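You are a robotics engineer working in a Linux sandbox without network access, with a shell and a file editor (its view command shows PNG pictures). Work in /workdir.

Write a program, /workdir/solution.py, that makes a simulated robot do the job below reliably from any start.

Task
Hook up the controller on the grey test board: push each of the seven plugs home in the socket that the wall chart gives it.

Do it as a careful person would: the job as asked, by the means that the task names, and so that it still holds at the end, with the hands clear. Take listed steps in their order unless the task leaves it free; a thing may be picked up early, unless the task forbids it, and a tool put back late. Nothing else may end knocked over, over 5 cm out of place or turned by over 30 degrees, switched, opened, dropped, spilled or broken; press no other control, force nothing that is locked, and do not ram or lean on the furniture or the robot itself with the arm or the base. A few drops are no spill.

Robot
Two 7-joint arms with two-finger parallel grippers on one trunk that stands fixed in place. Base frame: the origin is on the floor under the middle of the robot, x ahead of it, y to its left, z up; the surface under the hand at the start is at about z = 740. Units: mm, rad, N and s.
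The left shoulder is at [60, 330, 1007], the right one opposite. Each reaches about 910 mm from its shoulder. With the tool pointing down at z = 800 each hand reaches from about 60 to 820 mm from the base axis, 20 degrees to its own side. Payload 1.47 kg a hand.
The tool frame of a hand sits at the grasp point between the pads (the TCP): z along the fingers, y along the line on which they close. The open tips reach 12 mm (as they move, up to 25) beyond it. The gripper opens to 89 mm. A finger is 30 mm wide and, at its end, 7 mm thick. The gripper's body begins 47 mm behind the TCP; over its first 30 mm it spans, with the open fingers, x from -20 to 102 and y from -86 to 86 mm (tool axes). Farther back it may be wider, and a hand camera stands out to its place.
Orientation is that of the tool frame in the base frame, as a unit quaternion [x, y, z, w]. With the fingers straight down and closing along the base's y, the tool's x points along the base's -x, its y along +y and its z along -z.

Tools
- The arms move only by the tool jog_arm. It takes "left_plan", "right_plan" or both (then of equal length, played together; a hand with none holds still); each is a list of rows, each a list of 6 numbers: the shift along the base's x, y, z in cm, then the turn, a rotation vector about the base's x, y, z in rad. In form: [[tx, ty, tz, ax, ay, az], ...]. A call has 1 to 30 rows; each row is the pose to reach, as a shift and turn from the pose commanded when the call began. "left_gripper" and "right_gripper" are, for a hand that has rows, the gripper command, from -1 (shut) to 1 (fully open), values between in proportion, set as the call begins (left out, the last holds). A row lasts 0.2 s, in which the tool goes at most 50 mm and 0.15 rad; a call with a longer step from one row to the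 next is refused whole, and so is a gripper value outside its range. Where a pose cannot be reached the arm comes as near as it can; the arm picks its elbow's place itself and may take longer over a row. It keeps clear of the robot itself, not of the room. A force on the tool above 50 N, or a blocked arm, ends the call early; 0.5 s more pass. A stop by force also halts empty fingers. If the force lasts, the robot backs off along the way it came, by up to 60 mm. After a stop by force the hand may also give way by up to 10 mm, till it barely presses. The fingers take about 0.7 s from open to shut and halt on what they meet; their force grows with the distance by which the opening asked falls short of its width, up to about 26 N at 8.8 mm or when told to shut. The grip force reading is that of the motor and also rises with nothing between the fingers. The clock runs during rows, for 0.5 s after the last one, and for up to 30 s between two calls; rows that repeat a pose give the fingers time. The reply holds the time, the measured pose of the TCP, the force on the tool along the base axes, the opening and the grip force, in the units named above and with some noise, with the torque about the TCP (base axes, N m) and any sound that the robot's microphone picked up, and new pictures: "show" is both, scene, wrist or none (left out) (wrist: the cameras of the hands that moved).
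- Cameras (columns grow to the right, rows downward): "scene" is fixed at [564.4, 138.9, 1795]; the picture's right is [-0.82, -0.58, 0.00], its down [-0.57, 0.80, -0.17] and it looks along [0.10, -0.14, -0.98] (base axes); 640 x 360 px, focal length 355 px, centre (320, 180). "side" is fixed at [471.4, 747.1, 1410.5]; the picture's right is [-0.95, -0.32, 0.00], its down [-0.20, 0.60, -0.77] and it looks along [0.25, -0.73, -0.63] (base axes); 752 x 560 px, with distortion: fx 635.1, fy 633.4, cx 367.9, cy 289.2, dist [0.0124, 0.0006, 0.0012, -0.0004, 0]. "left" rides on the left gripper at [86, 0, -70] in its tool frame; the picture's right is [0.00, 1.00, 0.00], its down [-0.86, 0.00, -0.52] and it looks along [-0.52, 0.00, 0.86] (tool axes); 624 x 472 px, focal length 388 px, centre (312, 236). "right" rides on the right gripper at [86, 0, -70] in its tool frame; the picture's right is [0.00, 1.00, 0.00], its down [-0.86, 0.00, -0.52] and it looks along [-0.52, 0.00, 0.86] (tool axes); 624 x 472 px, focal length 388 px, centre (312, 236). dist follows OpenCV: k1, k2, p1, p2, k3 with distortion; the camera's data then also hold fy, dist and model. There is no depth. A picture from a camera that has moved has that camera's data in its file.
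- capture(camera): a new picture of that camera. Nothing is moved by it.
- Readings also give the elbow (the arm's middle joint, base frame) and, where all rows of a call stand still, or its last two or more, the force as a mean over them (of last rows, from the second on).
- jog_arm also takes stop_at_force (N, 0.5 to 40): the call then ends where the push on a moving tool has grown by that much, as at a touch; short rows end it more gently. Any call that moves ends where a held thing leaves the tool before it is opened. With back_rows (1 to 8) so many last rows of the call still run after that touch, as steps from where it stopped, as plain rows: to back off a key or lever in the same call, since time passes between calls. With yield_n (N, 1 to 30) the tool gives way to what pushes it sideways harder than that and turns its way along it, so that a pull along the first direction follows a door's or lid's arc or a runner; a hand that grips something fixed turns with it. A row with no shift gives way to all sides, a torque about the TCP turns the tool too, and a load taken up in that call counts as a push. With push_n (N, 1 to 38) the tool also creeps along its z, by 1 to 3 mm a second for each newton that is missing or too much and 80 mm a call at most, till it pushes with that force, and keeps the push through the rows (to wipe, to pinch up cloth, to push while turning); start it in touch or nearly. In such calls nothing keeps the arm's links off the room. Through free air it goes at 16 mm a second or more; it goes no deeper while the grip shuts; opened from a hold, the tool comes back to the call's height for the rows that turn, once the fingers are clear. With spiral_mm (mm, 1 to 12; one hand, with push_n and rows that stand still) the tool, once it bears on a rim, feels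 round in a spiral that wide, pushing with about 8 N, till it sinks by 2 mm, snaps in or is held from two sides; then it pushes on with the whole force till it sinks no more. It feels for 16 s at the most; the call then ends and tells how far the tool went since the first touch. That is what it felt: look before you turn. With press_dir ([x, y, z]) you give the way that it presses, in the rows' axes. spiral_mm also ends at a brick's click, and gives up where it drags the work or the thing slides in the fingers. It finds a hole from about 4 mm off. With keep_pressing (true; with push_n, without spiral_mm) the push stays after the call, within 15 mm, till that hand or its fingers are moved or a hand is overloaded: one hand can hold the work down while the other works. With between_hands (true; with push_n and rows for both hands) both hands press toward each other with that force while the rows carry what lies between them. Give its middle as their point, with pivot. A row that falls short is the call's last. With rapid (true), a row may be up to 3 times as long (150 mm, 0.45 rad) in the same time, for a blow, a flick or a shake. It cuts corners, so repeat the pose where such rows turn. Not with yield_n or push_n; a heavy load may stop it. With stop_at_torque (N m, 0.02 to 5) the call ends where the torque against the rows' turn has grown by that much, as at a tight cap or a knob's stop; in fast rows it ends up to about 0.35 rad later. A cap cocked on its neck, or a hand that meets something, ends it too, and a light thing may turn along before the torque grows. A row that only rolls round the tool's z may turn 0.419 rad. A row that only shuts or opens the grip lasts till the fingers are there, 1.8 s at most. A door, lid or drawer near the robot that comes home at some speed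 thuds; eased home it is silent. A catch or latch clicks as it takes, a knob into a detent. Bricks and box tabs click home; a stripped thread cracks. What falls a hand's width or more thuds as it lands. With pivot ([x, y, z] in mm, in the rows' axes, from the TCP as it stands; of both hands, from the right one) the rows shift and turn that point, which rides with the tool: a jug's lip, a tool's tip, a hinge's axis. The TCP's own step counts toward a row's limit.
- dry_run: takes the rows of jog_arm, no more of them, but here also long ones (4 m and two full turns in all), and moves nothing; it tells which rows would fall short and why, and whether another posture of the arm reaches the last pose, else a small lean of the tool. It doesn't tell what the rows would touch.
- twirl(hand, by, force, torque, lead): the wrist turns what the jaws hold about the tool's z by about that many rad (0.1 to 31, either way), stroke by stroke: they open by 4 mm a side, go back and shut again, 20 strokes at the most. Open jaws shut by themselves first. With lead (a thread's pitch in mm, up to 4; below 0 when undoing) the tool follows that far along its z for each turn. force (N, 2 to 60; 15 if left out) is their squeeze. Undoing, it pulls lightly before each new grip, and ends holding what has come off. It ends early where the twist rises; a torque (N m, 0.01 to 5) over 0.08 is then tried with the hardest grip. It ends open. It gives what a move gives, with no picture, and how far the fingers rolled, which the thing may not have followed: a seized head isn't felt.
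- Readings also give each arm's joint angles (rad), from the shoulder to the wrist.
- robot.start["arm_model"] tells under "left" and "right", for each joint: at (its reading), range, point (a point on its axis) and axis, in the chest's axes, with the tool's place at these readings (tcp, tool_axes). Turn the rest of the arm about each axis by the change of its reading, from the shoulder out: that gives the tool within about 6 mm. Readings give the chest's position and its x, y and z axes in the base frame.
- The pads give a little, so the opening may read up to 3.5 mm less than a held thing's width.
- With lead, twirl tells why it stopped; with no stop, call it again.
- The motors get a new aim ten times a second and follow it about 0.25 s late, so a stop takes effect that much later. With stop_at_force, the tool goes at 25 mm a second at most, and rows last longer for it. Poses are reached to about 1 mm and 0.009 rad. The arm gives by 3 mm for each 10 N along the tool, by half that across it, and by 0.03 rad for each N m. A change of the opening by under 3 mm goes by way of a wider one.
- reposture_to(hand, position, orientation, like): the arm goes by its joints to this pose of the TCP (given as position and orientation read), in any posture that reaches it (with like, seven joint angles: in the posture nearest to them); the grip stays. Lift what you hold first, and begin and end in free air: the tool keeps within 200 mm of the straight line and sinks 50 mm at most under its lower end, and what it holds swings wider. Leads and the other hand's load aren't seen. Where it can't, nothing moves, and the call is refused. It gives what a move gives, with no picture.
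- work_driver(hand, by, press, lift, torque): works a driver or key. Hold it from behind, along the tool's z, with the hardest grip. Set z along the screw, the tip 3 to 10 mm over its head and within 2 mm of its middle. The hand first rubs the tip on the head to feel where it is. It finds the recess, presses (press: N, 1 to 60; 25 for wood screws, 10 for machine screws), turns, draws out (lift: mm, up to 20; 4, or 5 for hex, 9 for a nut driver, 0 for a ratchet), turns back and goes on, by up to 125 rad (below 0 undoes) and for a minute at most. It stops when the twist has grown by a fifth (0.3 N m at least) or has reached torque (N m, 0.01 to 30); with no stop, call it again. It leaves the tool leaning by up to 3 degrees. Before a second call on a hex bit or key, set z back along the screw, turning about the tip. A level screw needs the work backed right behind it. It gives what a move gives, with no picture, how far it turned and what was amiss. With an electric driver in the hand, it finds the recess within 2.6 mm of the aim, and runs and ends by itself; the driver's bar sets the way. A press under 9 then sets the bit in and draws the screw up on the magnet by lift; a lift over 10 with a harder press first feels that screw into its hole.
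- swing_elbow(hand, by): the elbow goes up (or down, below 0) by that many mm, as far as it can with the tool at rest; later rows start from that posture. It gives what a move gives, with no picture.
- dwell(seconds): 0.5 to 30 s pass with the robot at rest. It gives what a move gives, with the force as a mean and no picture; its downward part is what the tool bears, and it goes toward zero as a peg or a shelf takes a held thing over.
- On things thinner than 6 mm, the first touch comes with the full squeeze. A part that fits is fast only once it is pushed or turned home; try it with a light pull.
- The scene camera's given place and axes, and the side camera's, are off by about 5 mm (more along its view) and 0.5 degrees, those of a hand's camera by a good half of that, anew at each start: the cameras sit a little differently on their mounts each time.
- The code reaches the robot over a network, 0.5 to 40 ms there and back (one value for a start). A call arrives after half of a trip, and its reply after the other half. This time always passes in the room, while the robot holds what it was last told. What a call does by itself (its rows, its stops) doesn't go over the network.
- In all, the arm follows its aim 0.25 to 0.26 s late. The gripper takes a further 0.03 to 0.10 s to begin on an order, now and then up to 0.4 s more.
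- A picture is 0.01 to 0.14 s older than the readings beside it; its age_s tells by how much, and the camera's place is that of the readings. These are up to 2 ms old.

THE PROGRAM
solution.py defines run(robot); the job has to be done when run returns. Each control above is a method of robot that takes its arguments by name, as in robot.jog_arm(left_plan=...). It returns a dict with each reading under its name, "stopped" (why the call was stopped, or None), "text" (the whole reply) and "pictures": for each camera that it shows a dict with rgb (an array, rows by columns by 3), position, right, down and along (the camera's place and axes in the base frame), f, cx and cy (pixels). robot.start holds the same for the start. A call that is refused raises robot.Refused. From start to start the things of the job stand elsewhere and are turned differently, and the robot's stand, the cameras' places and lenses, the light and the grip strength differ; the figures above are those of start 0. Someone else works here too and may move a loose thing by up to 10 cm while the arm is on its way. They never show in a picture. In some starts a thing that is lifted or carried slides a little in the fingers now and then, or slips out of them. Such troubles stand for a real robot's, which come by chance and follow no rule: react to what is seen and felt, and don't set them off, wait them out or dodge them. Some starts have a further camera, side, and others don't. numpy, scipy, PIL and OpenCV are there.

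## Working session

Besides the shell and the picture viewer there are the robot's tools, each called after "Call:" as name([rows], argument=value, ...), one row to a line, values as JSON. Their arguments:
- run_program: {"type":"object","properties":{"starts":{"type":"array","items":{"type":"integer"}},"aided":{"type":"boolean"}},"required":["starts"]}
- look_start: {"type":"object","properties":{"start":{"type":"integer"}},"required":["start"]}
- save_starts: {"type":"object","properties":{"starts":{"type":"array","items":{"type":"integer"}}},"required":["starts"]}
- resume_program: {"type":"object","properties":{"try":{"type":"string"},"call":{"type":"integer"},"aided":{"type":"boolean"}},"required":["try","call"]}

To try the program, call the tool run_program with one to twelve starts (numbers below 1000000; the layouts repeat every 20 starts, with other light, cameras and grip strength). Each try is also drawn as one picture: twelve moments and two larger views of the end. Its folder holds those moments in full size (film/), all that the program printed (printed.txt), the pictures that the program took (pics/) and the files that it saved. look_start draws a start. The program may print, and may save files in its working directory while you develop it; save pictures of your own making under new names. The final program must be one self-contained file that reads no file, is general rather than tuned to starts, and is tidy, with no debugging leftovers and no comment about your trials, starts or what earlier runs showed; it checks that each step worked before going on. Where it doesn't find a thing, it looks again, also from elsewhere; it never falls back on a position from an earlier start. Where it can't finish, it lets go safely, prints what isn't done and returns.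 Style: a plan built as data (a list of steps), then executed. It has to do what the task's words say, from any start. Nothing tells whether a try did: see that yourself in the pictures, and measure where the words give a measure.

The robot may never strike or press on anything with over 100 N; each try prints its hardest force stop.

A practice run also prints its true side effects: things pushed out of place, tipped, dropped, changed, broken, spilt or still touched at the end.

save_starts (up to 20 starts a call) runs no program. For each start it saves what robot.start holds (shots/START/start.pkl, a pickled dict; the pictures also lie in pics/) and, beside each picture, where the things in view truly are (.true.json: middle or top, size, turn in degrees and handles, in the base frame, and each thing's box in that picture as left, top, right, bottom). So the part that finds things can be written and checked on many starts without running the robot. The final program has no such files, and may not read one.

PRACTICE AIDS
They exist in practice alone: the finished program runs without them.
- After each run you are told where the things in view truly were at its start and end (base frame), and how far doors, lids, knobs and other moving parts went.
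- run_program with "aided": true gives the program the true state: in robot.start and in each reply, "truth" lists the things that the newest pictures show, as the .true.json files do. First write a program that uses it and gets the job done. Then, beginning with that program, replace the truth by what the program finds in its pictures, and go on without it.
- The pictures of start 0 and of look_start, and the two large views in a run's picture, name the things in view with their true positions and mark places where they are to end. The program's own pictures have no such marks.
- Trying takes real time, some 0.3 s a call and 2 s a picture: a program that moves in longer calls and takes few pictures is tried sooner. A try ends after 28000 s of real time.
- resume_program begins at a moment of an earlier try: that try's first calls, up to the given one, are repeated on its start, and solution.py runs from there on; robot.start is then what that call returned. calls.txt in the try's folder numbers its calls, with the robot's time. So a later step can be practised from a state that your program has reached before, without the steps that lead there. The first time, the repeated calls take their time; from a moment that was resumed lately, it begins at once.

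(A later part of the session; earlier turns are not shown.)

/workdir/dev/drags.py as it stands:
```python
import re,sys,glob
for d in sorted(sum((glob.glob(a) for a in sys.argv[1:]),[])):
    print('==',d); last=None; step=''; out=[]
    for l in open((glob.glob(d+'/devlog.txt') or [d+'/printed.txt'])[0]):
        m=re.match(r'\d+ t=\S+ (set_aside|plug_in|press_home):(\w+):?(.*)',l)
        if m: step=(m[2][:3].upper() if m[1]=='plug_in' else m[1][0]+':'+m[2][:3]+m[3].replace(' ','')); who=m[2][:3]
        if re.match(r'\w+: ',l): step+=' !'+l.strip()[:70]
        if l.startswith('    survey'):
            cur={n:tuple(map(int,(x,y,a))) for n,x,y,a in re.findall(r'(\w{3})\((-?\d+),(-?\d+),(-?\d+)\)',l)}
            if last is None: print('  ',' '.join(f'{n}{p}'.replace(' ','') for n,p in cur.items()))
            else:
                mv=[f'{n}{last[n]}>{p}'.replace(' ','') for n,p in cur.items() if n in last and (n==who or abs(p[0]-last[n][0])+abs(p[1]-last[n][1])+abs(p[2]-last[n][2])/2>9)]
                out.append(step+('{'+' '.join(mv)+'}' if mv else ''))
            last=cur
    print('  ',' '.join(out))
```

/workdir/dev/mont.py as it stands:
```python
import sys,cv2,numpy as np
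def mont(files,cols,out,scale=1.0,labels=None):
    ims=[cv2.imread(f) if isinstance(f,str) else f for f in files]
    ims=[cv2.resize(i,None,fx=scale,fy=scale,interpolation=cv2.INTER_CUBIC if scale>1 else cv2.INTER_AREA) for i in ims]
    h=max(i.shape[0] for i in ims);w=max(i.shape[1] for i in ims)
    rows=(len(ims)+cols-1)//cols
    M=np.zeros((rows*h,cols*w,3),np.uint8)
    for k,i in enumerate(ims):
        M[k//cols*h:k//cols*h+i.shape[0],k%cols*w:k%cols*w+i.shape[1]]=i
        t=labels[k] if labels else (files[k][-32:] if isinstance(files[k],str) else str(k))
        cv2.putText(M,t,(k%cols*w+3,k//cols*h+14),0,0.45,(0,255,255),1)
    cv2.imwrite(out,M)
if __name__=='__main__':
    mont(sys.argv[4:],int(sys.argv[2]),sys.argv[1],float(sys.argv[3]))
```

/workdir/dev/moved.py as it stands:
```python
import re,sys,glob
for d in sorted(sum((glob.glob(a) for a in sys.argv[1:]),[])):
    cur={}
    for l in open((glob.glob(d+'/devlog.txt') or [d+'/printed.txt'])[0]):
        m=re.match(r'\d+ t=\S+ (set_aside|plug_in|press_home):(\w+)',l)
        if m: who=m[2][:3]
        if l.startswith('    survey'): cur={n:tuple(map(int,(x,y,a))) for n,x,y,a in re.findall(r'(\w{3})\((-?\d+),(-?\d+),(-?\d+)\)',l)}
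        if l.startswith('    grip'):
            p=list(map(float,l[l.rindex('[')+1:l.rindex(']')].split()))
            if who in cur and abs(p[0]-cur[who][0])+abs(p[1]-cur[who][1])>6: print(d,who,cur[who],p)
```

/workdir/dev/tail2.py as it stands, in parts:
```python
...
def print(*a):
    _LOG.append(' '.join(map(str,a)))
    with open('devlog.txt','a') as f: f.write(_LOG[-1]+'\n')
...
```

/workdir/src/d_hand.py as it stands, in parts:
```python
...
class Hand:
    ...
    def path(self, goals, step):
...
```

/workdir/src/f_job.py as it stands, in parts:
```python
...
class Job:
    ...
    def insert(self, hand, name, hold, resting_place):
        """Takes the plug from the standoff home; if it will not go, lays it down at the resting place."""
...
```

Call:
run_program(starts=[142,145,149,153,154,157,158,159,141,148,150,156], aided=true)

```text
start 142: the program ran to its end; ended at 359 s after 210 calls; force stops 0; side effects: none; picture: runs/014_start142/film.png
truly, at the start (base frame, mm): red lead middle [619.0, 244.0, 750.0]; red lead plug middle [574.0, 222.0, 751.0], turned -87.0 degrees; yellow lead middle [551.0, 226.0, 751.0]; yellow lead plug middle [606.0, 165.0, 751.0], turned -89.0 degrees; green lead middle [508.0, 196.0, 750.0]; green lead plug middle [602.0, 105.0, 750.0], turned -101.0 degrees; purple lead middle [493.0, -99.0, 750.0]; purple lead plug middle [566.0, 27.0, 750.0], turned -81.0 degrees; blue lead middle [564.0, -101.0, 751.0]; blue lead plug middle [624.0, 14.0, 750.0], turned -92.0 degrees; orange lead middle [571.0, -151.0, 752.0]; orange lead plug middle [572.0, -63.0, 750.0], turned -93.0 degrees; black lead middle [646.0, -155.0, 752.0]; black lead plug middle [592.0, -128.0, 750.0], turned -84.0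 degrees; yellow nut driver middle [558.0, 463.0, 809.0], turned -90.0 degrees; lithium cell middle [533.0, -377.0, 775.0], turned -90.0 degrees
truly, at the end (base frame, mm): red lead middle [654.0, 204.0, 754.0]; red lead plug middle [689.0, 132.0, 765.0], turned -90.0 degrees; yellow lead middle [598.0, 168.0, 755.0]; yellow lead plug middle [689.0, 86.0, 765.0], turned -90.0 degrees; green lead middle [554.0, 211.0, 755.0]; green lead plug middle [689.0, 178.0, 765.0], turned -90.0 degrees; purple lead middle [556.0, -97.0, 754.0]; purple lead plug middle [689.0, -6.0, 765.0], turned -90.0 degrees; blue lead middle [578.0, -146.0, 751.0]; blue lead plug middle [689.0, -98.0, 765.0], turned -90.0 degrees; orange lead middle [635.0, -87.0, 758.0]; orange lead plug middle [689.0, 40.0, 765.0], turned -90.0 degrees; black lead middle [675.0, -124.0, 756.0]; black lead plug middle [689.0, -51.0, 765.0], turned -90.0 degrees; yellow nut driver middle [558.0, 463.0, 809.0], turned -90.0 degrees; lithium cell middle [533.0, -377.0, 775.0], turned -90.0 degrees
All seven plugs are home.

start 145: the program ran to its end; ended at 332 s after 198 calls; force stops 0; side effects: none; picture: runs/014_start145/film.png
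truly, at the start (base frame, mm): red lead middle [621.0, 216.0, 749.0]; red lead plug middle [573.0, 172.0, 751.0], turned -91.0 degrees; yellow lead middle [540.0, 201.0, 751.0]; yellow lead plug middle [563.0, 118.0, 751.0], turned -89.0 degrees; green lead middle [501.0, 182.0, 750.0]; green lead plug middle [568.0, 70.0, 750.0], turned -95.0 degrees; purple lead middle [518.0, -97.0, 750.0]; purple lead plug middle [619.0, 21.0, 750.0], turned -79.0 degrees; blue lead middle [532.0, -128.0, 748.0]; blue lead plug middle [559.0, -12.0, 750.0], turned -82.0 degrees; orange lead middle [579.0, -150.0, 752.0]; orange lead plug middle [596.0, -61.0, 750.0], turned -98.0 degrees; black lead middle [657.0, -165.0, 751.0]; black lead plug middle [636.0, -150.0, 750.0], turned -85.0 degrees; lithium cell middle [533.0, -377.0, 775.0], turned -90.0 degrees; yellow nut driver middle [558.0, 463.0, 809.0], turned -90.0 degrees
truly, at the end (base frame, mm): red lead middle [653.0, 204.0, 753.0]; red lead plug middle [689.0, 132.0, 765.0], turned -90.0 degrees; yellow lead middle [598.0, 169.0, 755.0]; yellow lead plug middle [689.0, 86.0, 765.0], turned -90.0 degrees; green lead middle [553.0, 213.0, 755.0]; green lead plug middle [689.0, 178.0, 765.0], turned -90.0 degrees; purple lead middle [556.0, -98.0, 754.0]; purple lead plug middle [689.0, -6.0, 765.0], turned -90.0 degrees; blue lead middle [578.0, -148.0, 752.0]; blue lead plug middle [689.0, -98.0, 765.0], turned -90.0 degrees; orange lead middle [638.0, -88.0, 756.0]; orange lead plug middle [689.0, 40.0, 765.0], turned -90.0 degrees; black lead middle [676.0, -104.0, 756.0]; black lead plug middle [689.0, -51.0, 765.0], turned -90.0 degrees; yellow nut driver middle [558.0, 463.0, 809.0], turned -90.0 degrees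; lithium cell middle [533.0, -377.0, 775.0], turned -90.0 degrees
All seven plugs are home.

start 149: the program ran to its end; ended at 358 s after 207 calls; force stops 0; side effects: none; picture: runs/014_start149/film.png
truly, at the start (base frame, mm): red lead middle [619.0, 228.0, 749.0]; red lead plug middle [567.0, 201.0, 751.0], turned -81.0 degrees; yellow lead middle [547.0, 214.0, 751.0]; yellow lead plug middle [591.0, 144.0, 751.0], turned -87.0 degrees; green lead middle [498.0, 185.0, 750.0]; green lead plug middle [565.0, 75.0, 750.0], turned -96.0 degrees; purple lead middle [496.0, -100.0, 750.0]; purple lead plug middle [574.0, 18.0, 750.0], turned -88.0 degrees; blue lead middle [547.0, -129.0, 747.0]; blue lead plug middle [604.0, -16.0, 750.0], turned -81.0 degrees; orange lead middle [571.0, -166.0, 753.0]; orange lead plug middle [581.0, -96.0, 750.0], turned -95.0 degrees; black lead middle [649.0, -166.0, 751.0]; black lead plug middle [602.0, -148.0, 750.0], turned -81.0 degrees; lithium cell middle [533.0, -377.0, 775.0], turned -90.0 degrees; yellow nut driver middle [558.0, 463.0, 809.0], turned -90.0 degrees
truly, at the end (base frame, mm): red lead middle [654.0, 207.0, 753.0]; red lead plug middle [689.0, 132.0, 765.0], turned -90.0 degrees; yellow lead middle [598.0, 168.0, 755.0]; yellow lead plug middle [689.0, 86.0, 765.0], turned -90.0 degrees; green lead middle [553.0, 213.0, 755.0]; green lead plug middle [689.0, 178.0, 765.0], turned -90.0 degrees; purple lead middle [556.0, -98.0, 754.0]; purple lead plug middle [689.0, -6.0, 765.0], turned -90.0 degrees; blue lead middle [578.0, -150.0, 751.0]; blue lead plug middle [689.0, -98.0, 765.0], turned -90.0 degrees; orange lead middle [636.0, -84.0, 760.0]; orange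 lead plug middle [689.0, 40.0, 765.0], turned -90.0 degrees; black lead middle [676.0, -119.0, 757.0]; black lead plug middle [689.0, -51.0, 765.0], turned -90.0 degrees; yellow nut driver middle [558.0, 463.0, 809.0], turned -90.0 degrees; lithium cell middle [533.0, -377.0, 775.0], turned -90.0 degrees
All seven plugs are home.

start 153: the program ran to its end; ended at 376 s after 222 calls; force stops 0; side effects: none; picture: runs/014_start153/film.png
truly, at the start (base frame, mm): red lead middle [635.0, 236.0, 749.0]; red lead plug middle [640.0, 206.0, 751.0], turned -85.0 degrees; yellow lead middle [565.0, 215.0, 751.0]; yellow lead plug middle [639.0, 152.0, 751.0], turned -95.0 degrees; green lead middle [504.0, 198.0, 750.0]; green lead plug middle [595.0, 103.0, 750.0], turned -105.0 degrees; purple lead middle [510.0, -97.0, 750.0]; purple lead plug middle [602.0, 22.0, 750.0], turned -83.0 degrees; blue lead middle [535.0, -126.0, 747.0]; blue lead plug middle [564.0, -13.0, 750.0], turned -90.0 degrees; orange lead middle [573.0, -156.0, 752.0]; orange lead plug middle [580.0, -71.0, 750.0], turned -87.0 degrees; black lead middle [648.0, -159.0, 751.0]; black lead plug middle [602.0, -132.0, 750.0], turned -82.0 degrees; yellow nut driver middle [558.0, 463.0, 809.0], turned -90.0 degrees; long nut middle [423.0, 508.0, 747.0], turned -90.0 degrees
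truly, at the end (base frame, mm): red lead middle [652.0, 191.0, 754.0]; red lead plug middle [689.0, 132.0, 765.0], turned -90.0 degrees; yellow lead middle [598.0, 169.0, 756.0]; yellow lead plug middle [689.0, 86.0, 765.0], turned -90.0 degrees; green lead middle [554.0, 211.0, 755.0]; green lead plug middle [689.0, 178.0, 765.0], turned -90.0 degrees; purple lead middle [555.0, -98.0, 754.0]; purple lead plug middle [689.0, -6.0, 765.0], turned -90.0 degrees; blue lead middle [578.0, -150.0, 751.0]; blue lead plug middle [689.0, -98.0, 765.0], turned -90.0 degrees; orange lead middle [635.0, -85.0, 759.0]; orange lead plug middle [689.0, 40.0, 765.0], turned -90.0 degrees; black lead middle [675.0, -120.0, 756.0]; black lead plug middle [689.0, -52.0, 765.0], turned -90.0 degrees; yellow nut driver middle [558.0, 463.0, 809.0], turned -90.0 degrees; lithium cell middle [533.0, -377.0, 775.0], turned -90.0 degrees
All seven plugs are home.

start 154: the program ran to its end; ended at 315 s after 186 calls; force stops 0; side effects: none; picture: runs/014_start154/film.png
truly, at the start (base frame, mm): red lead middle [620.0, 218.0, 749.0]; red lead plug middle [568.0, 178.0, 751.0], turned -87.0 degrees; yellow lead middle [558.0, 213.0, 751.0]; yellow lead plug middle [624.0, 149.0, 751.0], turned -94.0 degrees; green lead middle [491.0, 185.0, 750.0]; green lead plug middle [548.0, 70.0, 750.0], turned -99.0 degrees; purple lead middle [509.0, -90.0, 750.0]; purple lead plug middle [588.0, 38.0, 750.0], turned -89.0 degrees; blue lead middle [541.0, -122.0, 747.0]; blue lead plug middle [584.0, -17.0, 750.0], turned -92.0 degrees; orange lead middle [579.0, -142.0, 752.0]; orange lead plug middle [596.0, -50.0, 750.0], turned -91.0 degrees; black lead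 middle [647.0, -148.0, 752.0]; black lead plug middle [598.0, -117.0, 750.0], turned -90.0 degrees; lithium cell middle [533.0, -377.0, 775.0], turned -90.0 degrees; yellow nut driver middle [558.0, 463.0, 809.0], turned -90.0 degrees
truly, at the end (base frame, mm): red lead middle [654.0, 207.0, 753.0]; red lead plug middle [689.0, 132.0, 765.0], turned -90.0 degrees; yellow lead middle [598.0, 166.0, 755.0]; yellow lead plug middle [689.0, 86.0, 765.0], turned -90.0 degrees; green lead middle [553.0, 213.0, 755.0]; green lead plug middle [689.0, 178.0, 765.0], turned -90.0 degrees; purple lead middle [555.0, -99.0, 754.0]; purple lead plug middle [689.0, -6.0, 765.0], turned -90.0 degrees; blue lead middle [578.0, -147.0, 751.0]; blue lead plug middle [689.0, -98.0, 765.0], turned -90.0 degrees; orange lead middle [634.0, -86.0, 760.0]; orange lead plug middle [689.0, 40.0, 765.0], turned -90.0 degrees; black lead middle [674.0, -122.0, 755.0]; black lead plug middle [689.0, -52.0, 765.0], turned -90.0 degrees; yellow nut driver middle [558.0, 463.0, 809.0], turned -90.0 degrees; lithium cell middle [533.0, -377.0, 775.0], turned -90.0 degrees
All seven plugs are home.

start 157: the program ran to its end; ended at 383 s after 228 calls; force stops 0; side effects: none; picture: runs/014_start157/film.png
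truly, at the start (base frame, mm): red lead middle [636.0, 271.0, 749.0]; red lead plug middle [643.0, 233.0, 751.0], turned -78.0 degrees; yellow lead middle [540.0, 273.0, 751.0]; yellow lead plug middle [571.0, 197.0, 751.0], turned -96.0 degrees; green lead middle [503.0, 245.0, 750.0]; green lead plug middle [592.0, 161.0, 750.0], turned -91.0 degrees; purple lead middle [499.0, -37.0, 750.0]; purple lead plug middle [553.0, 102.0, 750.0], turned -87.0 degrees; blue lead middle [554.0, -56.0, 747.0]; blue lead plug middle [599.0, 68.0, 750.0], turned -90.0 degrees; orange lead middle [594.0, -97.0, 752.0]; orange lead plug middle [643.0, -17.0, 750.0], turned -94.0 degrees; black lead middle [663.0, -117.0, 751.0]; black lead plug middle [657.0, -94.0, 750.0], turned -85.0 degrees; yellow nut driver middle [558.0, 513.0, 809.0], turned -90.0 degrees; long nut middle [423.0, 558.0, 747.0], turned -90.0 degrees
truly, at the end (base frame, mm): red lead middle [652.0, 245.0, 752.0]; red lead plug middle [689.0, 182.0, 764.0], turned -90.0 degrees; yellow lead middle [598.0, 218.0, 755.0]; yellow lead plug middle [689.0, 136.0, 765.0], turned -90.0 degrees; green lead middle [554.0, 261.0, 755.0]; green lead plug middle [689.0, 228.0, 765.0], turned -90.0 degrees; purple lead middle [554.0, -50.0, 754.0]; purple lead plug middle [689.0, 44.0, 765.0], turned -90.0 degrees; blue lead middle [578.0, -101.0, 751.0]; blue lead plug middle [689.0, -48.0, 765.0], turned -90.0 degrees; orange lead middle [633.0, -35.0, 760.0]; orange lead plug middle [689.0, 90.0, 765.0], turned -90.0 degrees; black lead middle [676.0, -56.0, 754.0]; black lead plug middle [689.0, -2.0, 765.0], turned -90.0 degrees; lithium cell middle [533.0, -327.0, 775.0], turned -90.0 degrees; lithium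 cell middle [533.0, -391.0, 775.0], turned -90.0 degrees
All seven plugs are home.

start 158: the program ran to its end; ended at 346 s after 210 calls; force stops 0; side effects: none; picture: runs/014_start158/film.png
truly, at the start (base frame, mm): red lead middle [629.0, 223.0, 749.0]; red lead plug middle [621.0, 188.0, 751.0], turned -79.0 degrees; yellow lead middle [547.0, 208.0, 751.0]; yellow lead plug middle [590.0, 132.0, 751.0], turned -89.0 degrees; green lead middle [500.0, 186.0, 750.0]; green lead plug middle [571.0, 74.0, 750.0], turned -100.0 degrees; purple lead middle [525.0, -91.0, 750.0]; purple lead plug middle [624.0, 36.0, 750.0], turned -80.0 degrees; blue lead middle [548.0, -123.0, 747.0]; blue lead plug middle [605.0, -16.0, 750.0], turned -83.0 degrees; orange lead middle [574.0, -146.0, 752.0]; orange lead plug middle [574.0, -52.0, 750.0], turned -100.0 degrees; black lead middle [660.0, -162.0, 751.0]; black lead plug middle [645.0, -141.0, 750.0], turned -90.0 degrees; lithium cell middle [533.0, -377.0, 775.0], turned -90.0 degrees; lithium cell middle [599.0, -377.0, 775.0], turned -90.0 degrees
truly, at the end (base frame, mm): red lead middle [652.0, 193.0, 753.0]; red lead plug middle [689.0, 132.0, 765.0], turned -90.0 degrees; yellow lead middle [598.0, 168.0, 755.0]; yellow lead plug middle [689.0, 86.0, 765.0], turned -90.0 degrees; green lead middle [553.0, 213.0, 755.0]; green lead plug middle [689.0, 178.0, 765.0], turned -90.0 degrees; purple lead middle [555.0, -98.0, 755.0]; purple lead plug middle [689.0, -6.0, 765.0], turned -90.0 degrees; blue lead middle [579.0, -144.0, 751.0]; blue lead plug middle [689.0, -98.0, 765.0], turned -90.0 degrees; orange lead middle [636.0, -89.0, 759.0]; orange lead plug middle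 [689.0, 40.0, 765.0], turned -90.0 degrees; black lead middle [675.0, -107.0, 753.0]; black lead plug middle [689.0, -51.0, 765.0], turned -90.0 degrees; yellow nut driver middle [558.0, 463.0, 809.0], turned -90.0 degrees; lithium cell middle [533.0, -377.0, 775.0], turned -90.0 degrees
All seven plugs are home.

start 159: the program ran to its end; ended at 385 s after 232 calls; force stops 0; side effects: none; picture: runs/014_start159/film.png
truly, at the start (base frame, mm): red lead middle [626.0, 190.0, 749.0]; red lead plug middle [608.0, 173.0, 751.0], turned -87.0 degrees; yellow lead middle [550.0, 169.0, 751.0]; yellow lead plug middle [600.0, 96.0, 751.0], turned -91.0 degrees; green lead middle [492.0, 138.0, 750.0]; green lead plug middle [554.0, 22.0, 750.0], turned -103.0 degrees; purple lead middle [513.0, -146.0, 750.0]; purple lead plug middle [606.0, -23.0, 750.0], turned -82.0 degrees; blue lead middle [545.0, -179.0, 747.0]; blue lead plug middle [602.0, -75.0, 750.0], turned -82.0 degrees; orange lead middle [593.0, -188.0, 752.0]; orange lead plug middle [639.0, -109.0, 750.0], turned -97.0 degrees; black lead middle [656.0, -195.0, 751.0]; black lead plug middle [632.0, -157.0, 750.0], turned -88.0 degrees; lithium cell middle [533.0, -427.0, 775.0], turned -90.0 degrees; lithium cell middle [599.0, -427.0, 775.0], turned -90.0 degrees
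truly, at the end (base frame, mm): red lead middle [653.0, 138.0, 754.0]; red lead plug middle [689.0, 82.0, 765.0], turned -89.0 degrees; yellow lead middle [598.0, 120.0, 753.0]; yellow lead plug middle [688.0, 36.0, 763.0], turned -90.0 degrees; green lead middle [553.0, 163.0, 754.0]; green lead plug middle [689.0, 128.0, 764.0], turned -90.0 degrees; purple lead middle [556.0, -148.0, 755.0]; purple lead plug middle [689.0, -56.0, 765.0], turned -90.0 degrees; blue lead middle [579.0, -194.0, 751.0]; blue lead plug middle [689.0, -148.0, 765.0], turned -90.0 degrees; orange lead middle [636.0, -135.0, 761.0]; orange lead plug middle [689.0, -10.0, 765.0], turned -90.0 degrees; black lead middle [674.0, -162.0, 754.0]; black lead plug middle [689.0, -102.0, 765.0], turned -90.0 degrees; yellow nut driver middle [558.0, 413.0, 809.0], turned -90.0 degrees; lithium cell middle [533.0, -427.0, 775.0], turned -90.0 degrees
All seven plugs are home.

start 141: the program ran to its end; ended at 373 s after 222 calls; force stops 0; side effects: none; picture: runs/014_start141/film.png
truly, at the start (base frame, mm): red lead middle [627.0, 236.0, 749.0]; red lead plug middle [613.0, 215.0, 751.0], turned -79.0 degrees; yellow lead middle [562.0, 210.0, 751.0]; yellow lead plug middle [630.0, 143.0, 751.0], turned -92.0 degrees; green lead middle [521.0, 184.0, 750.0]; green lead plug middle [614.0, 80.0, 750.0], turned -101.0 degrees; purple lead middle [509.0, -96.0, 750.0]; purple lead plug middle [598.0, 31.0, 750.0], turned -78.0 degrees; blue lead middle [539.0, -128.0, 747.0]; blue lead plug middle [582.0, -16.0, 750.0], turned -79.0 degrees; orange lead middle [586.0, -139.0, 752.0]; orange lead plug middle [616.0, -54.0, 750.0], turned -100.0 degrees;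 black lead middle [664.0, -161.0, 751.0]; black lead plug middle [660.0, -129.0, 750.0], turned -86.0 degrees; yellow nut driver middle [558.0, 463.0, 809.0], turned -90.0 degrees; lithium cell middle [533.0, -377.0, 775.0], turned -90.0 degrees
truly, at the end (base frame, mm): red lead middle [652.0, 191.0, 754.0]; red lead plug middle [689.0, 132.0, 765.0], turned -90.0 degrees; yellow lead middle [598.0, 169.0, 755.0]; yellow lead plug middle [689.0, 86.0, 765.0], turned -90.0 degrees; green lead middle [553.0, 212.0, 755.0]; green lead plug middle [689.0, 178.0, 765.0], turned -90.0 degrees; purple lead middle [556.0, -98.0, 755.0]; purple lead plug middle [689.0, -6.0, 765.0], turned -90.0 degrees; blue lead middle [579.0, -145.0, 751.0]; blue lead plug middle [689.0, -98.0, 765.0], turned -90.0 degrees; orange lead middle [636.0, -86.0, 760.0]; orange lead plug middle [689.0, 40.0, 765.0], turned -90.0 degrees; black lead middle [674.0, -110.0, 754.0]; black lead plug middle [689.0, -52.0, 765.0], turned -90.0 degrees; yellow nut driver middle [558.0, 463.0, 809.0], turned -90.0 degrees; lithium cell middle [533.0, -377.0, 775.0], turned -90.0 degrees
All seven plugs are home.

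start 148: the program ran to its end; ended at 373 s after 222 calls; force stops 0; side effects: none; picture: runs/014_start148/film.png
truly, at the start (base frame, mm): red lead middle [627.0, 238.0, 749.0]; red lead plug middle [611.0, 212.0, 751.0], turned -92.0 degrees; yellow lead middle [564.0, 217.0, 751.0]; yellow lead plug middle [636.0, 153.0, 751.0], turned -93.0 degrees; green lead middle [504.0, 194.0, 750.0]; green lead plug middle [592.0, 97.0, 750.0], turned -101.0 degrees; purple lead middle [516.0, -99.0, 750.0]; purple lead plug middle [617.0, 22.0, 750.0], turned -76.0 degrees; blue lead middle [556.0, -128.0, 747.0]; blue lead plug middle [630.0, -28.0, 750.0], turned -79.0 degrees; orange lead middle [573.0, -155.0, 753.0]; orange lead plug middle [581.0, -70.0, 750.0], turned -92.0 degrees; black lead middle [658.0, -141.0, 751.0]; black lead plug middle [642.0, -98.0, 750.0], turned -89.0 degrees; yellow nut driver middle [558.0, 463.0, 809.0], turned -90.0 degrees; lithium cell middle [533.0, -377.0, 775.0], turned -90.0 degrees
truly, at the end (base frame, mm): red lead middle [653.0, 189.0, 754.0]; red lead plug middle [689.0, 132.0, 765.0], turned -90.0 degrees; yellow lead middle [598.0, 169.0, 755.0]; yellow lead plug middle [689.0, 86.0, 765.0], turned -90.0 degrees; green lead middle [554.0, 211.0, 755.0]; green lead plug middle [689.0, 178.0, 765.0], turned -90.0 degrees; purple lead middle [556.0, -97.0, 755.0]; purple lead plug middle [689.0, -6.0, 765.0], turned -90.0 degrees; blue lead middle [579.0, -144.0, 750.0]; blue lead plug middle [689.0, -98.0, 764.0], turned -90.0 degrees; orange lead middle [637.0, -86.0, 760.0]; orange lead plug middle [689.0, 40.0, 765.0], turned -90.0 degrees; black lead middle [674.0, -112.0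, 753.0]; black lead plug middle [689.0, -52.0, 765.0], turned -90.0 degrees; yellow nut driver middle [558.0, 463.0, 809.0], turned -90.0 degrees; lithium cell middle [533.0, -377.0, 775.0], turned -90.0 degrees
All seven plugs are home.

start 150: the program ran to its end; ended at 381 s after 226 calls; force stops 0; side effects: none; picture: runs/014_start150/film.png
truly, at the start (base frame, mm): red lead middle [626.0, 169.0, 749.0]; red lead plug middle [604.0, 124.0, 751.0], turned -91.0 degrees; yellow lead middle [549.0, 158.0, 751.0]; yellow lead plug middle [596.0, 76.0, 751.0], turned -98.0 degrees; green lead middle [512.0, 135.0, 750.0]; green lead plug middle [597.0, 31.0, 750.0], turned -96.0 degrees; purple lead middle [517.0, -145.0, 750.0]; purple lead plug middle [615.0, -26.0, 750.0], turned -82.0 degrees; blue lead middle [553.0, -171.0, 747.0]; blue lead plug middle [613.0, -60.0, 750.0], turned -88.0 degrees; orange lead middle [586.0, -209.0, 752.0]; orange lead plug middle [630.0, -148.0, 750.0], turned -98.0 degrees; black lead middle [649.0, -206.0, 752.0]; black lead plug middle [599.0, -195.0, 752.0], turned -89.0 degrees; lithium cell middle [533.0, -427.0, 775.0], turned -90.0 degrees; lithium cell middle [599.0, -427.0, 775.0], turned -90.0 degrees
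truly, at the end (base frame, mm): red lead middle [652.0, 144.0, 754.0]; red lead plug middle [689.0, 82.0, 765.0], turned -90.0 degrees; yellow lead middle [598.0, 118.0, 755.0]; yellow lead plug middle [689.0, 36.0, 765.0], turned -90.0 degrees; green lead middle [553.0, 163.0, 755.0]; green lead plug middle [689.0, 128.0, 765.0], turned -90.0 degrees; purple lead middle [555.0, -149.0, 753.0]; purple lead plug middle [689.0, -56.0, 765.0], turned -90.0 degrees; blue lead middle [578.0, -202.0, 751.0]; blue lead plug middle [689.0, -148.0, 765.0], turned -90.0 degrees; orange lead middle [637.0, -134.0, 757.0]; orange lead plug middle [689.0, -10.0, 765.0], turned -90.0 degrees; black lead middle [676.0, -169.0, 756.0]; black lead plug middle [689.0, -101.0, 765.0], turned -90.0 degrees; yellow nut driver middle [558.0, 413.0, 809.0], turned -90.0 degrees; lithium cell middle [533.0, -427.0, 775.0], turned -90.0 degrees
All seven plugs are home.

start 156: the program ran to its end; ended at 359 s after 214 calls; force stops 0; side effects: none; picture: runs/014_start156/film.png
truly, at the start (base frame, mm): red lead middle [622.0, 269.0, 749.0]; red lead plug middle [584.0, 229.0, 751.0], turned -87.0 degrees; yellow lead middle [551.0, 260.0, 751.0]; yellow lead plug middle [602.0, 183.0, 751.0], turned -96.0 degrees; green lead middle [516.0, 237.0, 750.0]; green lead plug middle [608.0, 138.0, 750.0], turned -97.0 degrees; purple lead middle [525.0, -41.0, 750.0]; purple lead plug middle [626.0, 77.0, 750.0], turned -90.0 degrees; blue lead middle [533.0, -83.0, 748.0]; blue lead plug middle [565.0, 27.0, 750.0], turned -81.0 degrees; orange lead middle [589.0, -86.0, 752.0]; orange lead plug middle [623.0, 3.0, 750.0], turned -96.0 degrees; black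 lead middle [647.0, -107.0, 752.0]; black lead plug middle [600.0, -87.0, 750.0], turned -87.0 degrees; lithium cell middle [533.0, -327.0, 775.0], turned -90.0 degrees; lithium cell middle [599.0, -327.0, 775.0], turned -90.0 degrees
truly, at the end (base frame, mm): red lead middle [653.0, 249.0, 753.0]; red lead plug middle [689.0, 182.0, 765.0], turned -90.0 degrees; yellow lead middle [598.0, 218.0, 755.0]; yellow lead plug middle [689.0, 136.0, 765.0], turned -90.0 degrees; green lead middle [553.0, 262.0, 754.0]; green lead plug middle [689.0, 228.0, 765.0], turned -90.0 degrees; purple lead middle [555.0, -50.0, 753.0]; purple lead plug middle [689.0, 44.0, 765.0], turned -90.0 degrees; blue lead middle [579.0, -95.0, 751.0]; blue lead plug middle [689.0, -48.0, 765.0], turned -90.0 degrees; orange lead middle [636.0, -37.0, 757.0]; orange lead plug middle [689.0, 90.0, 765.0], turned -90.0 degrees; black lead middle [675.0, -70.0, 757.0]; black lead plug middle [689.0, -2.0, 765.0], turned -90.0 degrees; lithium cell middle [533.0, -327.0, 775.0], turned -90.0 degrees; lithium cell middle [533.0, -391.0, 775.0], turned -90.0 degrees
All seven plugs are home.
```

```bash
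cd /workdir; python3 dev/drags.py 'runs/014*' | grep -v '^   bla(' | sed -E 's/s:(...)(\[[-0-9,]*\])\{\1\([-0-9,]*\)>(\([-0-9,]*\))\}/s:\1\2\3/g'; grep -E "heard|STOP|push [0-9]+ False|seat .*(-1[1-9]|None)" runs/014*/devlog.txt | head -30; grep -A7 "plug_in:yellow" runs/014_start159/devlog.txt | cut -c1-160; grep "seat " runs/014_start159/devlog.txt; python3 dev/moved.py 'runs/014*'
```

```text
== runs/014_start141
   s:gre[-150,50,0](-148,51,-4) s:yel[-138,100,0](-131,97,-28) RED YEL GRE s:pur[-125,0,0](-123,-1,12) s:ora[-125,-100,0](-125,-100,2) BLA ORA BLU PUR PUR
== runs/014_start142
   s:gre[-150,50,0](-147,47,-20) s:yel[-138,125,0](-131,121,-15) RED YEL GRE s:blu[-125,-62,0](-126,-62,-2) BLA ORA BLU PUR PUR
== runs/014_start145
   RED YEL GRE s:pur[-125,0,0](-124,1,17) s:ora[-125,-100,0](-127,-100,-3) BLA ORA BLU PUR PUR
== runs/014_start148
   s:gre[-150,50,0](-148,49,-14) s:yel[-138,112,0](-126,102,-30) RED YEL GRE s:pur[-125,-12,0](-123,-13,13) s:blu[-125,-62,0](-121,-61,20) BLA ORA BLU PUR PUR
== runs/014_start149
   s:yel[-138,100,0](-134,99,-10) RED YEL GRE s:blu[-125,-75,0](-125,-75,0) BLA ORA BLU PUR PUR
== runs/014_start150
   s:gre[-162,50,0](-161,52,-1) s:yel[-150,100,0](-144,98,-22) RED YEL GRE s:pur[-125,0,0](-123,1,13) s:blu[-125,-62,0](-125,-63,-1) s:ora[-125,-138,0](-119,-134,11) BLA ORA BLU PUR PUR
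== runs/014_start153
   s:gre[-150,50,0](-148,48,-20) s:yel[-138,112,0](-125,104,-32) RED YEL GRE s:pur[-125,-12,0](-124,-13,5) BLA ORA BLU PUR PUR
== runs/014_start154
   s:yel[-125,88,0](-120,85,-29) RED YEL GRE BLA ORA BLU PUR PUR
== runs/014_start156
   s:gre[-150,50,0](-147,49,-6) s:yel[-175,100,0](-127,92,-18) RED YEL GRE s:pur[-125,0,0](-123,-1,0) s:ora[-125,-112,0]{bla(-97,-176,3)>(-100,-179,12) ora(-74,-87,-6)>(-124,-113,0)} BLA ORA BLU PUR PUR
== runs/014_start157
   s:gre[-162,62,0] !set_aside: a finger met something beside the green plug{gre(-107,71,1)>(-106,73,0)} s:gre[-162,62,0] !set_aside: a finger met something beside the green plug{gre(-106,73,0)>(-107,73,0)} s:gre[-162,62,0](-162,62,-9) RED YEL s:blu[-125,-38,0](-125,-37,0) s:ora[-125,-100,0](-119,-96,18) BLA ORA BLU PUR GRE GRE
== runs/014_start158
   s:yel[-125,88,0](-122,87,-4) RED YEL GRE s:pur[-125,0,0](-124,1,9) s:blu[-125,-50,0](-124,-50,10) BLA ORA BLU PUR PUR
== runs/014_start159
   s:yel[-138,112,0](-134,109,-14) RED YEL GRE s:pur[-125,-12,0](-122,-12,4) s:blu[-125,-62,0](-122,-62,9) s:ora[-125,-112,0](-122,-110,10) BLA ORA BLU PUR PUR p:yel3 p:yel3
runs/014_start149/devlog.txt:    push 129 False [ 7.1  1.2 -0.8]   | [-0.8  0.8 -1.1]  nostop
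runs/014_start149/devlog.txt:    push 132 False [ 6.3  1.5 -1.7]   | [-2.6  1.4 -1.6]  nostop
runs/014_start149/devlog.txt:    push 135 False [ 5.8  1.3 -2.4]   | [-2.5  1.4 -2.3]  nostop
runs/014_start156/devlog.txt:      heard 68 thud
runs/014_start159/devlog.txt:    seat yellow -13.0
runs/014_start159/devlog.txt:    seat yellow -11.8
    PLAN set_aside:yellow:[-138, 112, 0] plug_in:red:2 plug_in:yellow:3 plug_in:green:1 set_aside:purple:[-125, -12, 0] set_aside:blue:[-125, -62, 0] set_aside:
45 t=70.4 set_aside:yellow:[-138, 112, 0]
    grip 47 Grip(entry=-11, along=-11, height=2.8, draw=np.int64(0)) [-98.19 105.92  -0.42]
    held 51 right gap 21.8 in_hand [-10.95   0.    21.08] tipz 2.8
    survey 57 home [] unl {} bla(-66,-147,1) blu(-96,-65,7) gre(-144,33,-12) ora(-60,-99,-8) pur(-92,-14,8) red(-90,183,2) yel(-134,109,-14)
57 t=92.5 plug_in:red:2
    grip 63 Grip(entry=-11, along=-11, height=6.5, draw=np.int64(0)) [-89.77 181.88   2.81]
    held 67 left gap 22.1 in_hand [-9.82  0.   25.75] tipz 7.4
--
76 t=127.1 plug_in:yellow:3
    grip 78 Grip(entry=-11, along=-11, height=2.8, draw=np.int64(0)) [-133.41  108.66  -13.47]
    held 82 left gap 22.1 in_hand [-10.39   0.    19.67] tipz 1.4
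    sight 84 [-0.09  0.62 -0.  ]
    push 89 True [13.3  0.   1.3]   | [13.  0.  1.]  
    survey 91 home ['red', 'yel'] unl {} bla(-66,-148,1) blu(-96,-65,8) gre(-143,32,-12) ora(-60,-99,-8) pur(-92,-14,8)
91 t=154.0 plug_in:green:1
    grip 93 Grip(entry=-11, along=-11, height=2.8, draw=np.int64(0)) [-144.04   32.09  -12.84]
    seat yellow -13.0
    seat blue -9.5
    seat red -9.7
    seat orange -9.2
    seat purple -9.5
    seat black -10.0
    seat green -10.7
    seat yellow -11.8
    seat blue -9.0
    seat red -9.5
    seat orange -9.0
    seat purple -9.2
    seat black -9.8
    seat green -10.5
```

```bash
cd /workdir && tail -32 runs/014_start159/devlog.txt | cut -c1-170 | grep -v "seat [^y]"; cat dev/showlog.py; python3 dev/showlog.py runs/014_start159 79 90 | cut -c1-260
```

```text
    grip 193 Grip(entry=-11, along=-11, height=2.8, draw=np.int64(0)) [-123.43  -11.16    4.83]
    held 197 right gap 13.9 in_hand [-9.93  0.   22.52] tipz 3.2
    sight 199 [ 0.32 -0.23 -0.  ]
    push 204 True [14.5 -0.1  0.5] snap  | [14.4 -0.1  0.5]  
    survey 206 home ['bla', 'blu', 'gre', 'ora', 'pur', 'red', 'yel'] unl {} 
206 t=349.9 inspect:None
    seat yellow -13.0
    survey 210 home ['bla', 'blu', 'gre', 'ora', 'pur', 'red'] unl {'yellow': -14.2} 
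    PLAN press_home:yellow:3 inspect:None
210 t=353.3 press_home:yellow:3
    held 218 left gap 21.9 in_hand [-16.45   0.    18.5 ] tipz 13.3
    push 222 True [ 2.7  0.1 -0.6] snap  | [ 2.2  0.  -1.4]  
    survey 224 home ['bla', 'blu', 'gre', 'ora', 'pur', 'red', 'yel'] unl {} 
224 t=375.8 inspect:None
    seat yellow -11.8
    survey 228 home ['bla', 'blu', 'gre', 'ora', 'pur', 'red', 'yel'] unl {} 
228 t=379.4 park:left
230 t=383.6 park:right
All seven plugs are home.
cpu 31
import sys,pickle,numpy as np
from scipy.spatial.transform import Rotation as R
np.set_printoptions(precision=2,suppress=True,linewidth=220)
L=pickle.load(open(sys.argv[1]+'/log.pkl','rb'))
a,b=int(sys.argv[2]),int(sys.argv[3])
for n,tag,k,kw,r in L:
    if not a<=n<=b: continue
    h='left' if ('left_plan' in kw or kw.get('hand')=='left' or kw.get('camera')=='left') else 'right'
    if k=='capture':
        print(n,'capture',h,[(t['name'],t.get('middle'),t.get('turn')) for t in r.get('truth',[]) or [] if 'plug' in t['name'] and t['name'].split()[0] in tag]); continue
    if h+'_position' not in r: print(n,k); continue
    q=R.from_quat(r[h+'_orientation'])*R.from_quat([0,1,0,0]).inv()
    pl=kw.get(h+'_plan')
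    print(n,k[:3],h[0],r['time_s'],np.array(r[h+'_position']),'rot',np.degrees(q.as_rotvec()),'F',r[h+'_wrist_force'],'T',r[h+'_ft_torque'],'gap',r[h+'_finger_gap'],r[h+'_grip_force'],'|',len(pl) if pl else '',np.array(pl[-1][:3])*10 if pl else '',{a:(round(b,2) if isinstance(b,float) else b) for a,b in kw.items() if not a.endswith('plan') and k=='jog_arm'},(r.get('stopped') or '')[:30],r.get('heard',''))
79 jog l 132.0 [552.7 100.7 870.7] rot [  0.11   0.   -13.33] F [0.0, -0.1, 0.2] T [0.01, 0.0, -0.01] gap 30.3 0.1 | 3 [-20.13   3.24  -3.96] {'left_gripper': -0.3}  
80 jog l 133.5 [554.9 100.7 805.8] rot [  0.11   0.11 -13.33] F [-0.3, -0.5, -0.6] T [0.0, -0.02, 0.02] gap 30.3 0.0 | 5 [  0.15   0.24 -63.95] {}  
81 jog l 136.4 [553.7 101.1 770.9] rot [  0.11   0.11 -13.33] F [0.1, -0.1, -0.8] T [-0.01, 0.01, 0.02] gap 30.3 0.1 | 12 [ -0.73   0.24 -34.59] {'stop_at_force': 4}  
82 jog l 137.8 [553.7 101.1 770.6] rot [  0.11   0.11 -13.33] F [0.4, -0.2, 0.4] T [0.0, 0.04, -0.01] gap 22.1 27.9 | 3 [0. 0. 0.] {'left_gripper': -1.0}  
83 jog l 141.7 [647.9  36.8 782.9] rot [-0.11  0.   -0.46] F [-0.2, -0.6, 0.0] T [-0.01, 0.0, 0.01] gap 22.1 28.3 | 17 [ 93.64 -65.63  11.75] {}  
84 capture left [('yellow lead plug', None, None)]
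85 jog l 143.4 [663.3  36.2 782.9] rot [-0.11  0.   -0.46] F [-0.4, -1.2, -0.9] T [-0.03, 0.03, 0.04] gap 22.1 27.3 | 5 [15.91  0.62  0.8 ] {}  
86 jog l 147.5 [676.6  36.2 784.2] rot [-0.11  0.11 -0.46] F [1.4, -1.6, 0.7] T [-0.06, -0.07, -0.06] gap 22.1 28.0 | 27 [32.   -0.01  0.  ] {'stop_at_force': 22} stopped in row 18 (left hand): 
87 jog l 149.2 [676.3  36.2 783.9] rot [-0.34 -0.46 -0.11] F [0.6, -0.2, 0.4] T [0.03, -0.03, -0.01] gap 22.1 28.2 | 16 [-9.   -0.31  0.58] {'stop_at_force': 10} stopped in row 6 (left hand):  
88 jog l 150.6 [676.4  36.2 784. ] rot [-0.11  0.   -0.11] F [-0.2, 0.2, -0.2] T [-0.03, 0.01, -0.04] gap 30.5 0.1 | 3 [0. 0. 0.] {'left_gripper': -0.3}  
89 jog l 152.1 [676.6  37.9 889. ] rot [-0.23  0.   -0.11] F [-0.1, -1.2, 0.2] T [0.04, 0.01, 0.0] gap 30.5 0.1 | 5 [  0.     0.   105.26] {}  
90 jog l 154.0 [ 565.3   -8.9 1021.1] rot [ 0.23 -0.23  0.  ] F [-0.2, -0.8, 1.1] T [0.0, -0.01, 0.04] gap 88.8 0.1 | 7 [-111.95  -46.95  130.96] {'left_gripper': 1.0}  
```

```bash
cd /workdir && python3 dev/showlog.py runs/014_start156 60 70 | cut -c1-260; grep -B6 -A4 "push 129" runs/014_start149/devlog.txt | cut -c1-150
```

```text
60 jog l 96.8 [591.6 184.  871.1] rot [ 0.11  0.23 -5.62] F [0.3, -0.5, -1.2] T [-0.03, 0.02, -0.01] gap 30.6 0.1 | 2 [-20.67   0.82  -3.16] {'left_gripper': -0.3}  
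61 jog l 98.3 [590.9 184.1 806.3] rot [-0.11  0.   -5.62] F [0.4, 0.7, 0.0] T [0.0, 0.01, 0.0] gap 30.6 0.1 | 5 [ -0.18  -0.1  -64.22] {}  
62 jog l 101.3 [591.4 183.6 771.8] rot [-0.11  0.   -5.62] F [-0.7, -0.4, 0.6] T [-0.02, -0.01, -0.01] gap 30.6 0.1 | 12 [  0.1   -0.14 -34.83] {'stop_at_force': 4}  
63 jog l 102.6 [591.5 183.6 772. ] rot [-0.11  0.   -5.62] F [0.2, 0.0, 0.8] T [0.0, -0.03, -0.01] gap 22.0 21.0 | 3 [0. 0. 0.] {'left_gripper': -1.0}  
64 jog l 105.4 [512.7 189.2 783.8] rot [-0.34  0.    0.  ] F [1.0, -0.9, 0.1] T [0.02, -0.02, 0.01] gap 22.0 20.6 | 11 [-78.77   5.85  12.28] {}  
65 jog l 107.7 [512.2 189.3 772. ] rot [ 0.   -0.23 -0.11] F [0.3, -0.4, -0.3] T [0.0, 0.02, 0.02] gap 22.0 21.2 | 7 [ -0.13   0.16 -12.42] {'stop_at_force': 3} stopped in row 7 (left hand):  
66 jog l 109.0 [512.3 189.2 771.9] rot [ 0.34  0.23 -0.11] F [0.6, 0.4, -1.1] T [-0.05, -0.02, 0.02] gap 31.3 0.8 | 3 [0. 0. 0.] {'left_gripper': -0.3}  
67 jog l 110.8 [512.4 189.8 888.6] rot [ 0.34  0.11 -0.11] F [-0.1, -0.2, 0.4] T [-0.01, 0.02, -0.02] gap 31.3 0.2 | 6 [  0.    0.  116.9] {}  
68 jog l 112.5 [ 563.6   89.  1020.1] rot [ 0.23 -0.11  0.34] F [-0.6, 0.2, 0.2] T [0.01, 0.01, -0.02] gap 88.9 0.1 | 6 [ 51.38 -99.78 131.12] {'left_gripper': 1.0}  thud
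69 capture left [('yellow lead plug', None, None)]
70 jog l 118.3 [593.9 230.  872.9] rot [0.11 0.11 0.  ] F [0.9, 0.5, 0.2] T [0.0, 0.03, -0.01] gap 88.9 0.0 | 7 [  29.77  138.9  -146.08] {'left_gripper': 1.0}  
    held 108 left gap 14.1 in_hand [-10.92   0.    21.39] tipz 2.0
    survey 114 home ['gre', 'red', 'yel'] unl {} bla(-96,-188,10) blu(-125,-75,0) ora(-118,-136,-5) pur(-125,-22,2)
114 t=190.2 plug_in:black:6
    grip 120 Grip(entry=-11, along=-11, height=2.8, draw=np.int64(0)) [ -96.67 -188.39    9.58]
    held 124 right gap 17.3 in_hand [-10.75   0.    22.1 ] tipz 2.9
    sight 126 [-0.   -0.15 -0.  ]
    push 129 False [ 7.1  1.2 -0.8]   | [-0.8  0.8 -1.1]  nostop
    push 132 False [ 6.3  1.5 -1.7]   | [-2.6  1.4 -1.6]  nostop
    push 135 False [ 5.8  1.3 -2.4]   | [-2.5  1.4 -2.3]  nostop
    push 140 True [16.5 -0.1 -0.9] snap  | [16.3 -0.2 -1. ]  
    survey 142 home ['bla', 'gre', 'red', 'yel'] unl {} blu(-125,-76,-0) ora(-118,-137,-5) pur(-125,-23,2)
```

```bash
cd /workdir && grep -A3 "set_aside:green" runs/014_start157/devlog.txt | grep -v PLAN | cut -c1-150 | head -14; python3 dev/showlog.py runs/014_start157 43 49 | cut -c1-220; ls runs/014_start157 | head -16 | tr '\n' ' '; cat > dev/snaps.py <<'E'
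import re,sys,glob
from collections import Counter
C=Counter()
for d in sorted(sum((glob.glob(a) for a in sys.argv[1:]),[])):
    for l in open((glob.glob(d+'/devlog.txt') or [d+'/printed.txt'])[0]):
        m=re.match(r'\s+push (\d+) (\w+) (.*)',l)
        if m:
            C[m[2],'snap' in m[3]]+=1
            if (m[2]=='True')!=('snap' in m[3]): print(d,l.strip())
        m=re.match(r'\s+sight (\d+) \[(.*)\]',l)
        if m and float(m[2].split()[0])==0: print(d,l.strip())
print(C)
E
python3 dev/snaps.py 'runs/01[0234]*'
```

```text
41 t=61.0 set_aside:green:[-162, 62, 0]
    grip 47 Grip(entry=-11, along=-11, height=2.8, draw=np.int64(0)) [-106.47   72.34   -0.9 ]
set_aside: a finger met something beside the green plug
50 t=79.5 let_go:left
--
54 t=84.2 set_aside:green:[-162, 62, 0]
    grip 56 Grip(entry=-19, along=-19, height=2.8, draw=np.int64(0)) [-106.29   72.35   -1.03]
set_aside: a finger met something beside the green plug
59 t=95.9 let_go:left
--
63 t=100.6 set_aside:green:[-162, 62, 0]
    grip 65 Grip(entry=-11, along=-11, height=2.8, draw=np.int64(0)) [-106.21   72.31   -1.33]
    held 69 left gap 13.9 in_hand [-9.47  0.   24.47] tipz 5.1
    survey 75 home [] unl {} bla(-41,-183,5) blu(-99,-20,0) gre(-162,62,-9) ora(-58,-105,-4) pur(-145,13,3) red(-55,144,13) yel(-127,107,-6)
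43 jog r 67.9 [ 500.2 -339.9 1019.7] rot [ 0.11  0.   -0.11] F [0.2, -0.6, -0.1] T [-0.02, 0.0, -0.01] gap 88.8 0.1 | 2 [0. 0. 0.] {'right_gripper': 1.0}  
44 rep l 70.1 [ 566.1   89.6 1019.6] rot [0.11 0.11 0.23] F [0.2, -0.2, -0.5] T [-0.01, -0.03, -0.03] gap 88.6 0.0 |   {}  
45 jog l 71.7 [ 565.3   88.2 1019.7] rot [0.11 0.11 0.11] F [0.6, -0.5, 0.9] T [0.0, 0.02, 0.01] gap 88.6 0.2 | 2 [0. 0. 0.] {'left_gripper': 1.0}  
46 jog l 73.5 [605.6 159.9 872.6] rot [-0.11  0.    0.23] F [0.2, 0.3, 0.7] T [-0.02, 0.0, -0.02] gap 88.6 0.0 | 6 [  36.21   71.37 -145.92] {'left_gripper': 1.0}  
47 capture left [('green lead plug', None, None)]
48 jog l 74.8 [580.3 161.8 872.5] rot [-0.23 -0.23 -1.15] F [-1.1, 0.0, -0.4] T [0.03, 0.02, 0.01] gap 23.6 0.0 | 2 [-22.33   1.46  -1.48] {'left_gripper': -0.48}  
49 jog l 76.3 [579.  161.9 807.8] rot [-0.11  0.11 -0.57] F [-0.1, 0.1, 0.5] T [-0.03, 0.0, -0.02] gap 23.6 0.1 | 5 [  0.24  -0.16 -65.34] {}  
c006_left.jpg c008_left.jpg c012_left.jpg c014_left.jpg c016_left.jpg c018_left.jpg c029_right.jpg c031_right.jpg c033_right.jpg c035_right.jpg c041_right.jpg c047_left.jpg c054_left.jpg c056_left.jpg c063_left.jpg c065_left.jpg runs/012_start114 sight 65 [0.   0.26 0.  ]
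runs/013_start128 sight 116 [ 0.   -0.58 -0.  ]
runs/013_start130 sight 167 [-0.   -0.42  0.  ]
runs/013_start132 sight 122 [-0.    0.08 -0.  ]
runs/014_start148 sight 188 [0.   0.07 0.  ]
runs/014_start149 sight 126 [-0.   -0.15 -0.  ]
runs/014_start158 sight 191 [ 0.   -0.14  0.  ]
runs/014_start159 push 89 True [13.3  0.   1.3]   | [13.  0.  1.]
Counter({('True', True): 293, ('False', False): 14, ('True', False): 1})
```

```bash
cd /workdir && python3 dev/showlog.py runs/014_start157 50 50 | cut -c1-220; python3 dev/showlog.py runs/014_start157 59 59 | cut -c1-220; python3 - <<'E'
import sys,cv2; sys.path.insert(0,'dev')
from mont import mont
import glob
def crop(f,x,y,w,h,k): 
    im=cv2.imread(glob.glob(f)[0])[y:y+h,x:x+w]; return cv2.resize(im,None,fx=k,fy=k,interpolation=cv2.INTER_CUBIC)
fs=['014_start149/c126*','013_start128/c116*','013_start130/c167*','013_start132/c122*','014_start148/c188*','012_start114/c065*']
ims=[crop('runs/014_start157/c047*',212,40,200,200,2),crop('runs/014_start156/c069*',360,0,200,200,2)]+[crop('runs/'+f,232,290,160,160,2.5) for f in fs]
mont(ims,4,'/tmp/m.png',labels=['157 green','156 after thud']+fs)
E
```

```text
50 jog l 79.5 [580.3 161.3 775.1] rot [-0.11  0.11 -0.46] F [-0.3, 0.0, 0.5] T [0.02, 0.01, -0.01] gap 23.6 0.1 | 12 [  0.76  -0.2  -35.4 ] {'stop_at_force': 4} stopped in row 12 (left hand): 
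59 jog l 95.9 [572.9 161.9 775.3] rot [ 0.11 -0.23 -0.92] F [0.5, -0.2, 0.4] T [0.02, -0.01, -0.03] gap 22.8 0.0 | 12 [  0.07   0.9  -34.32] {'stop_at_force': 4} stopped in row 12 (left hand): 
```

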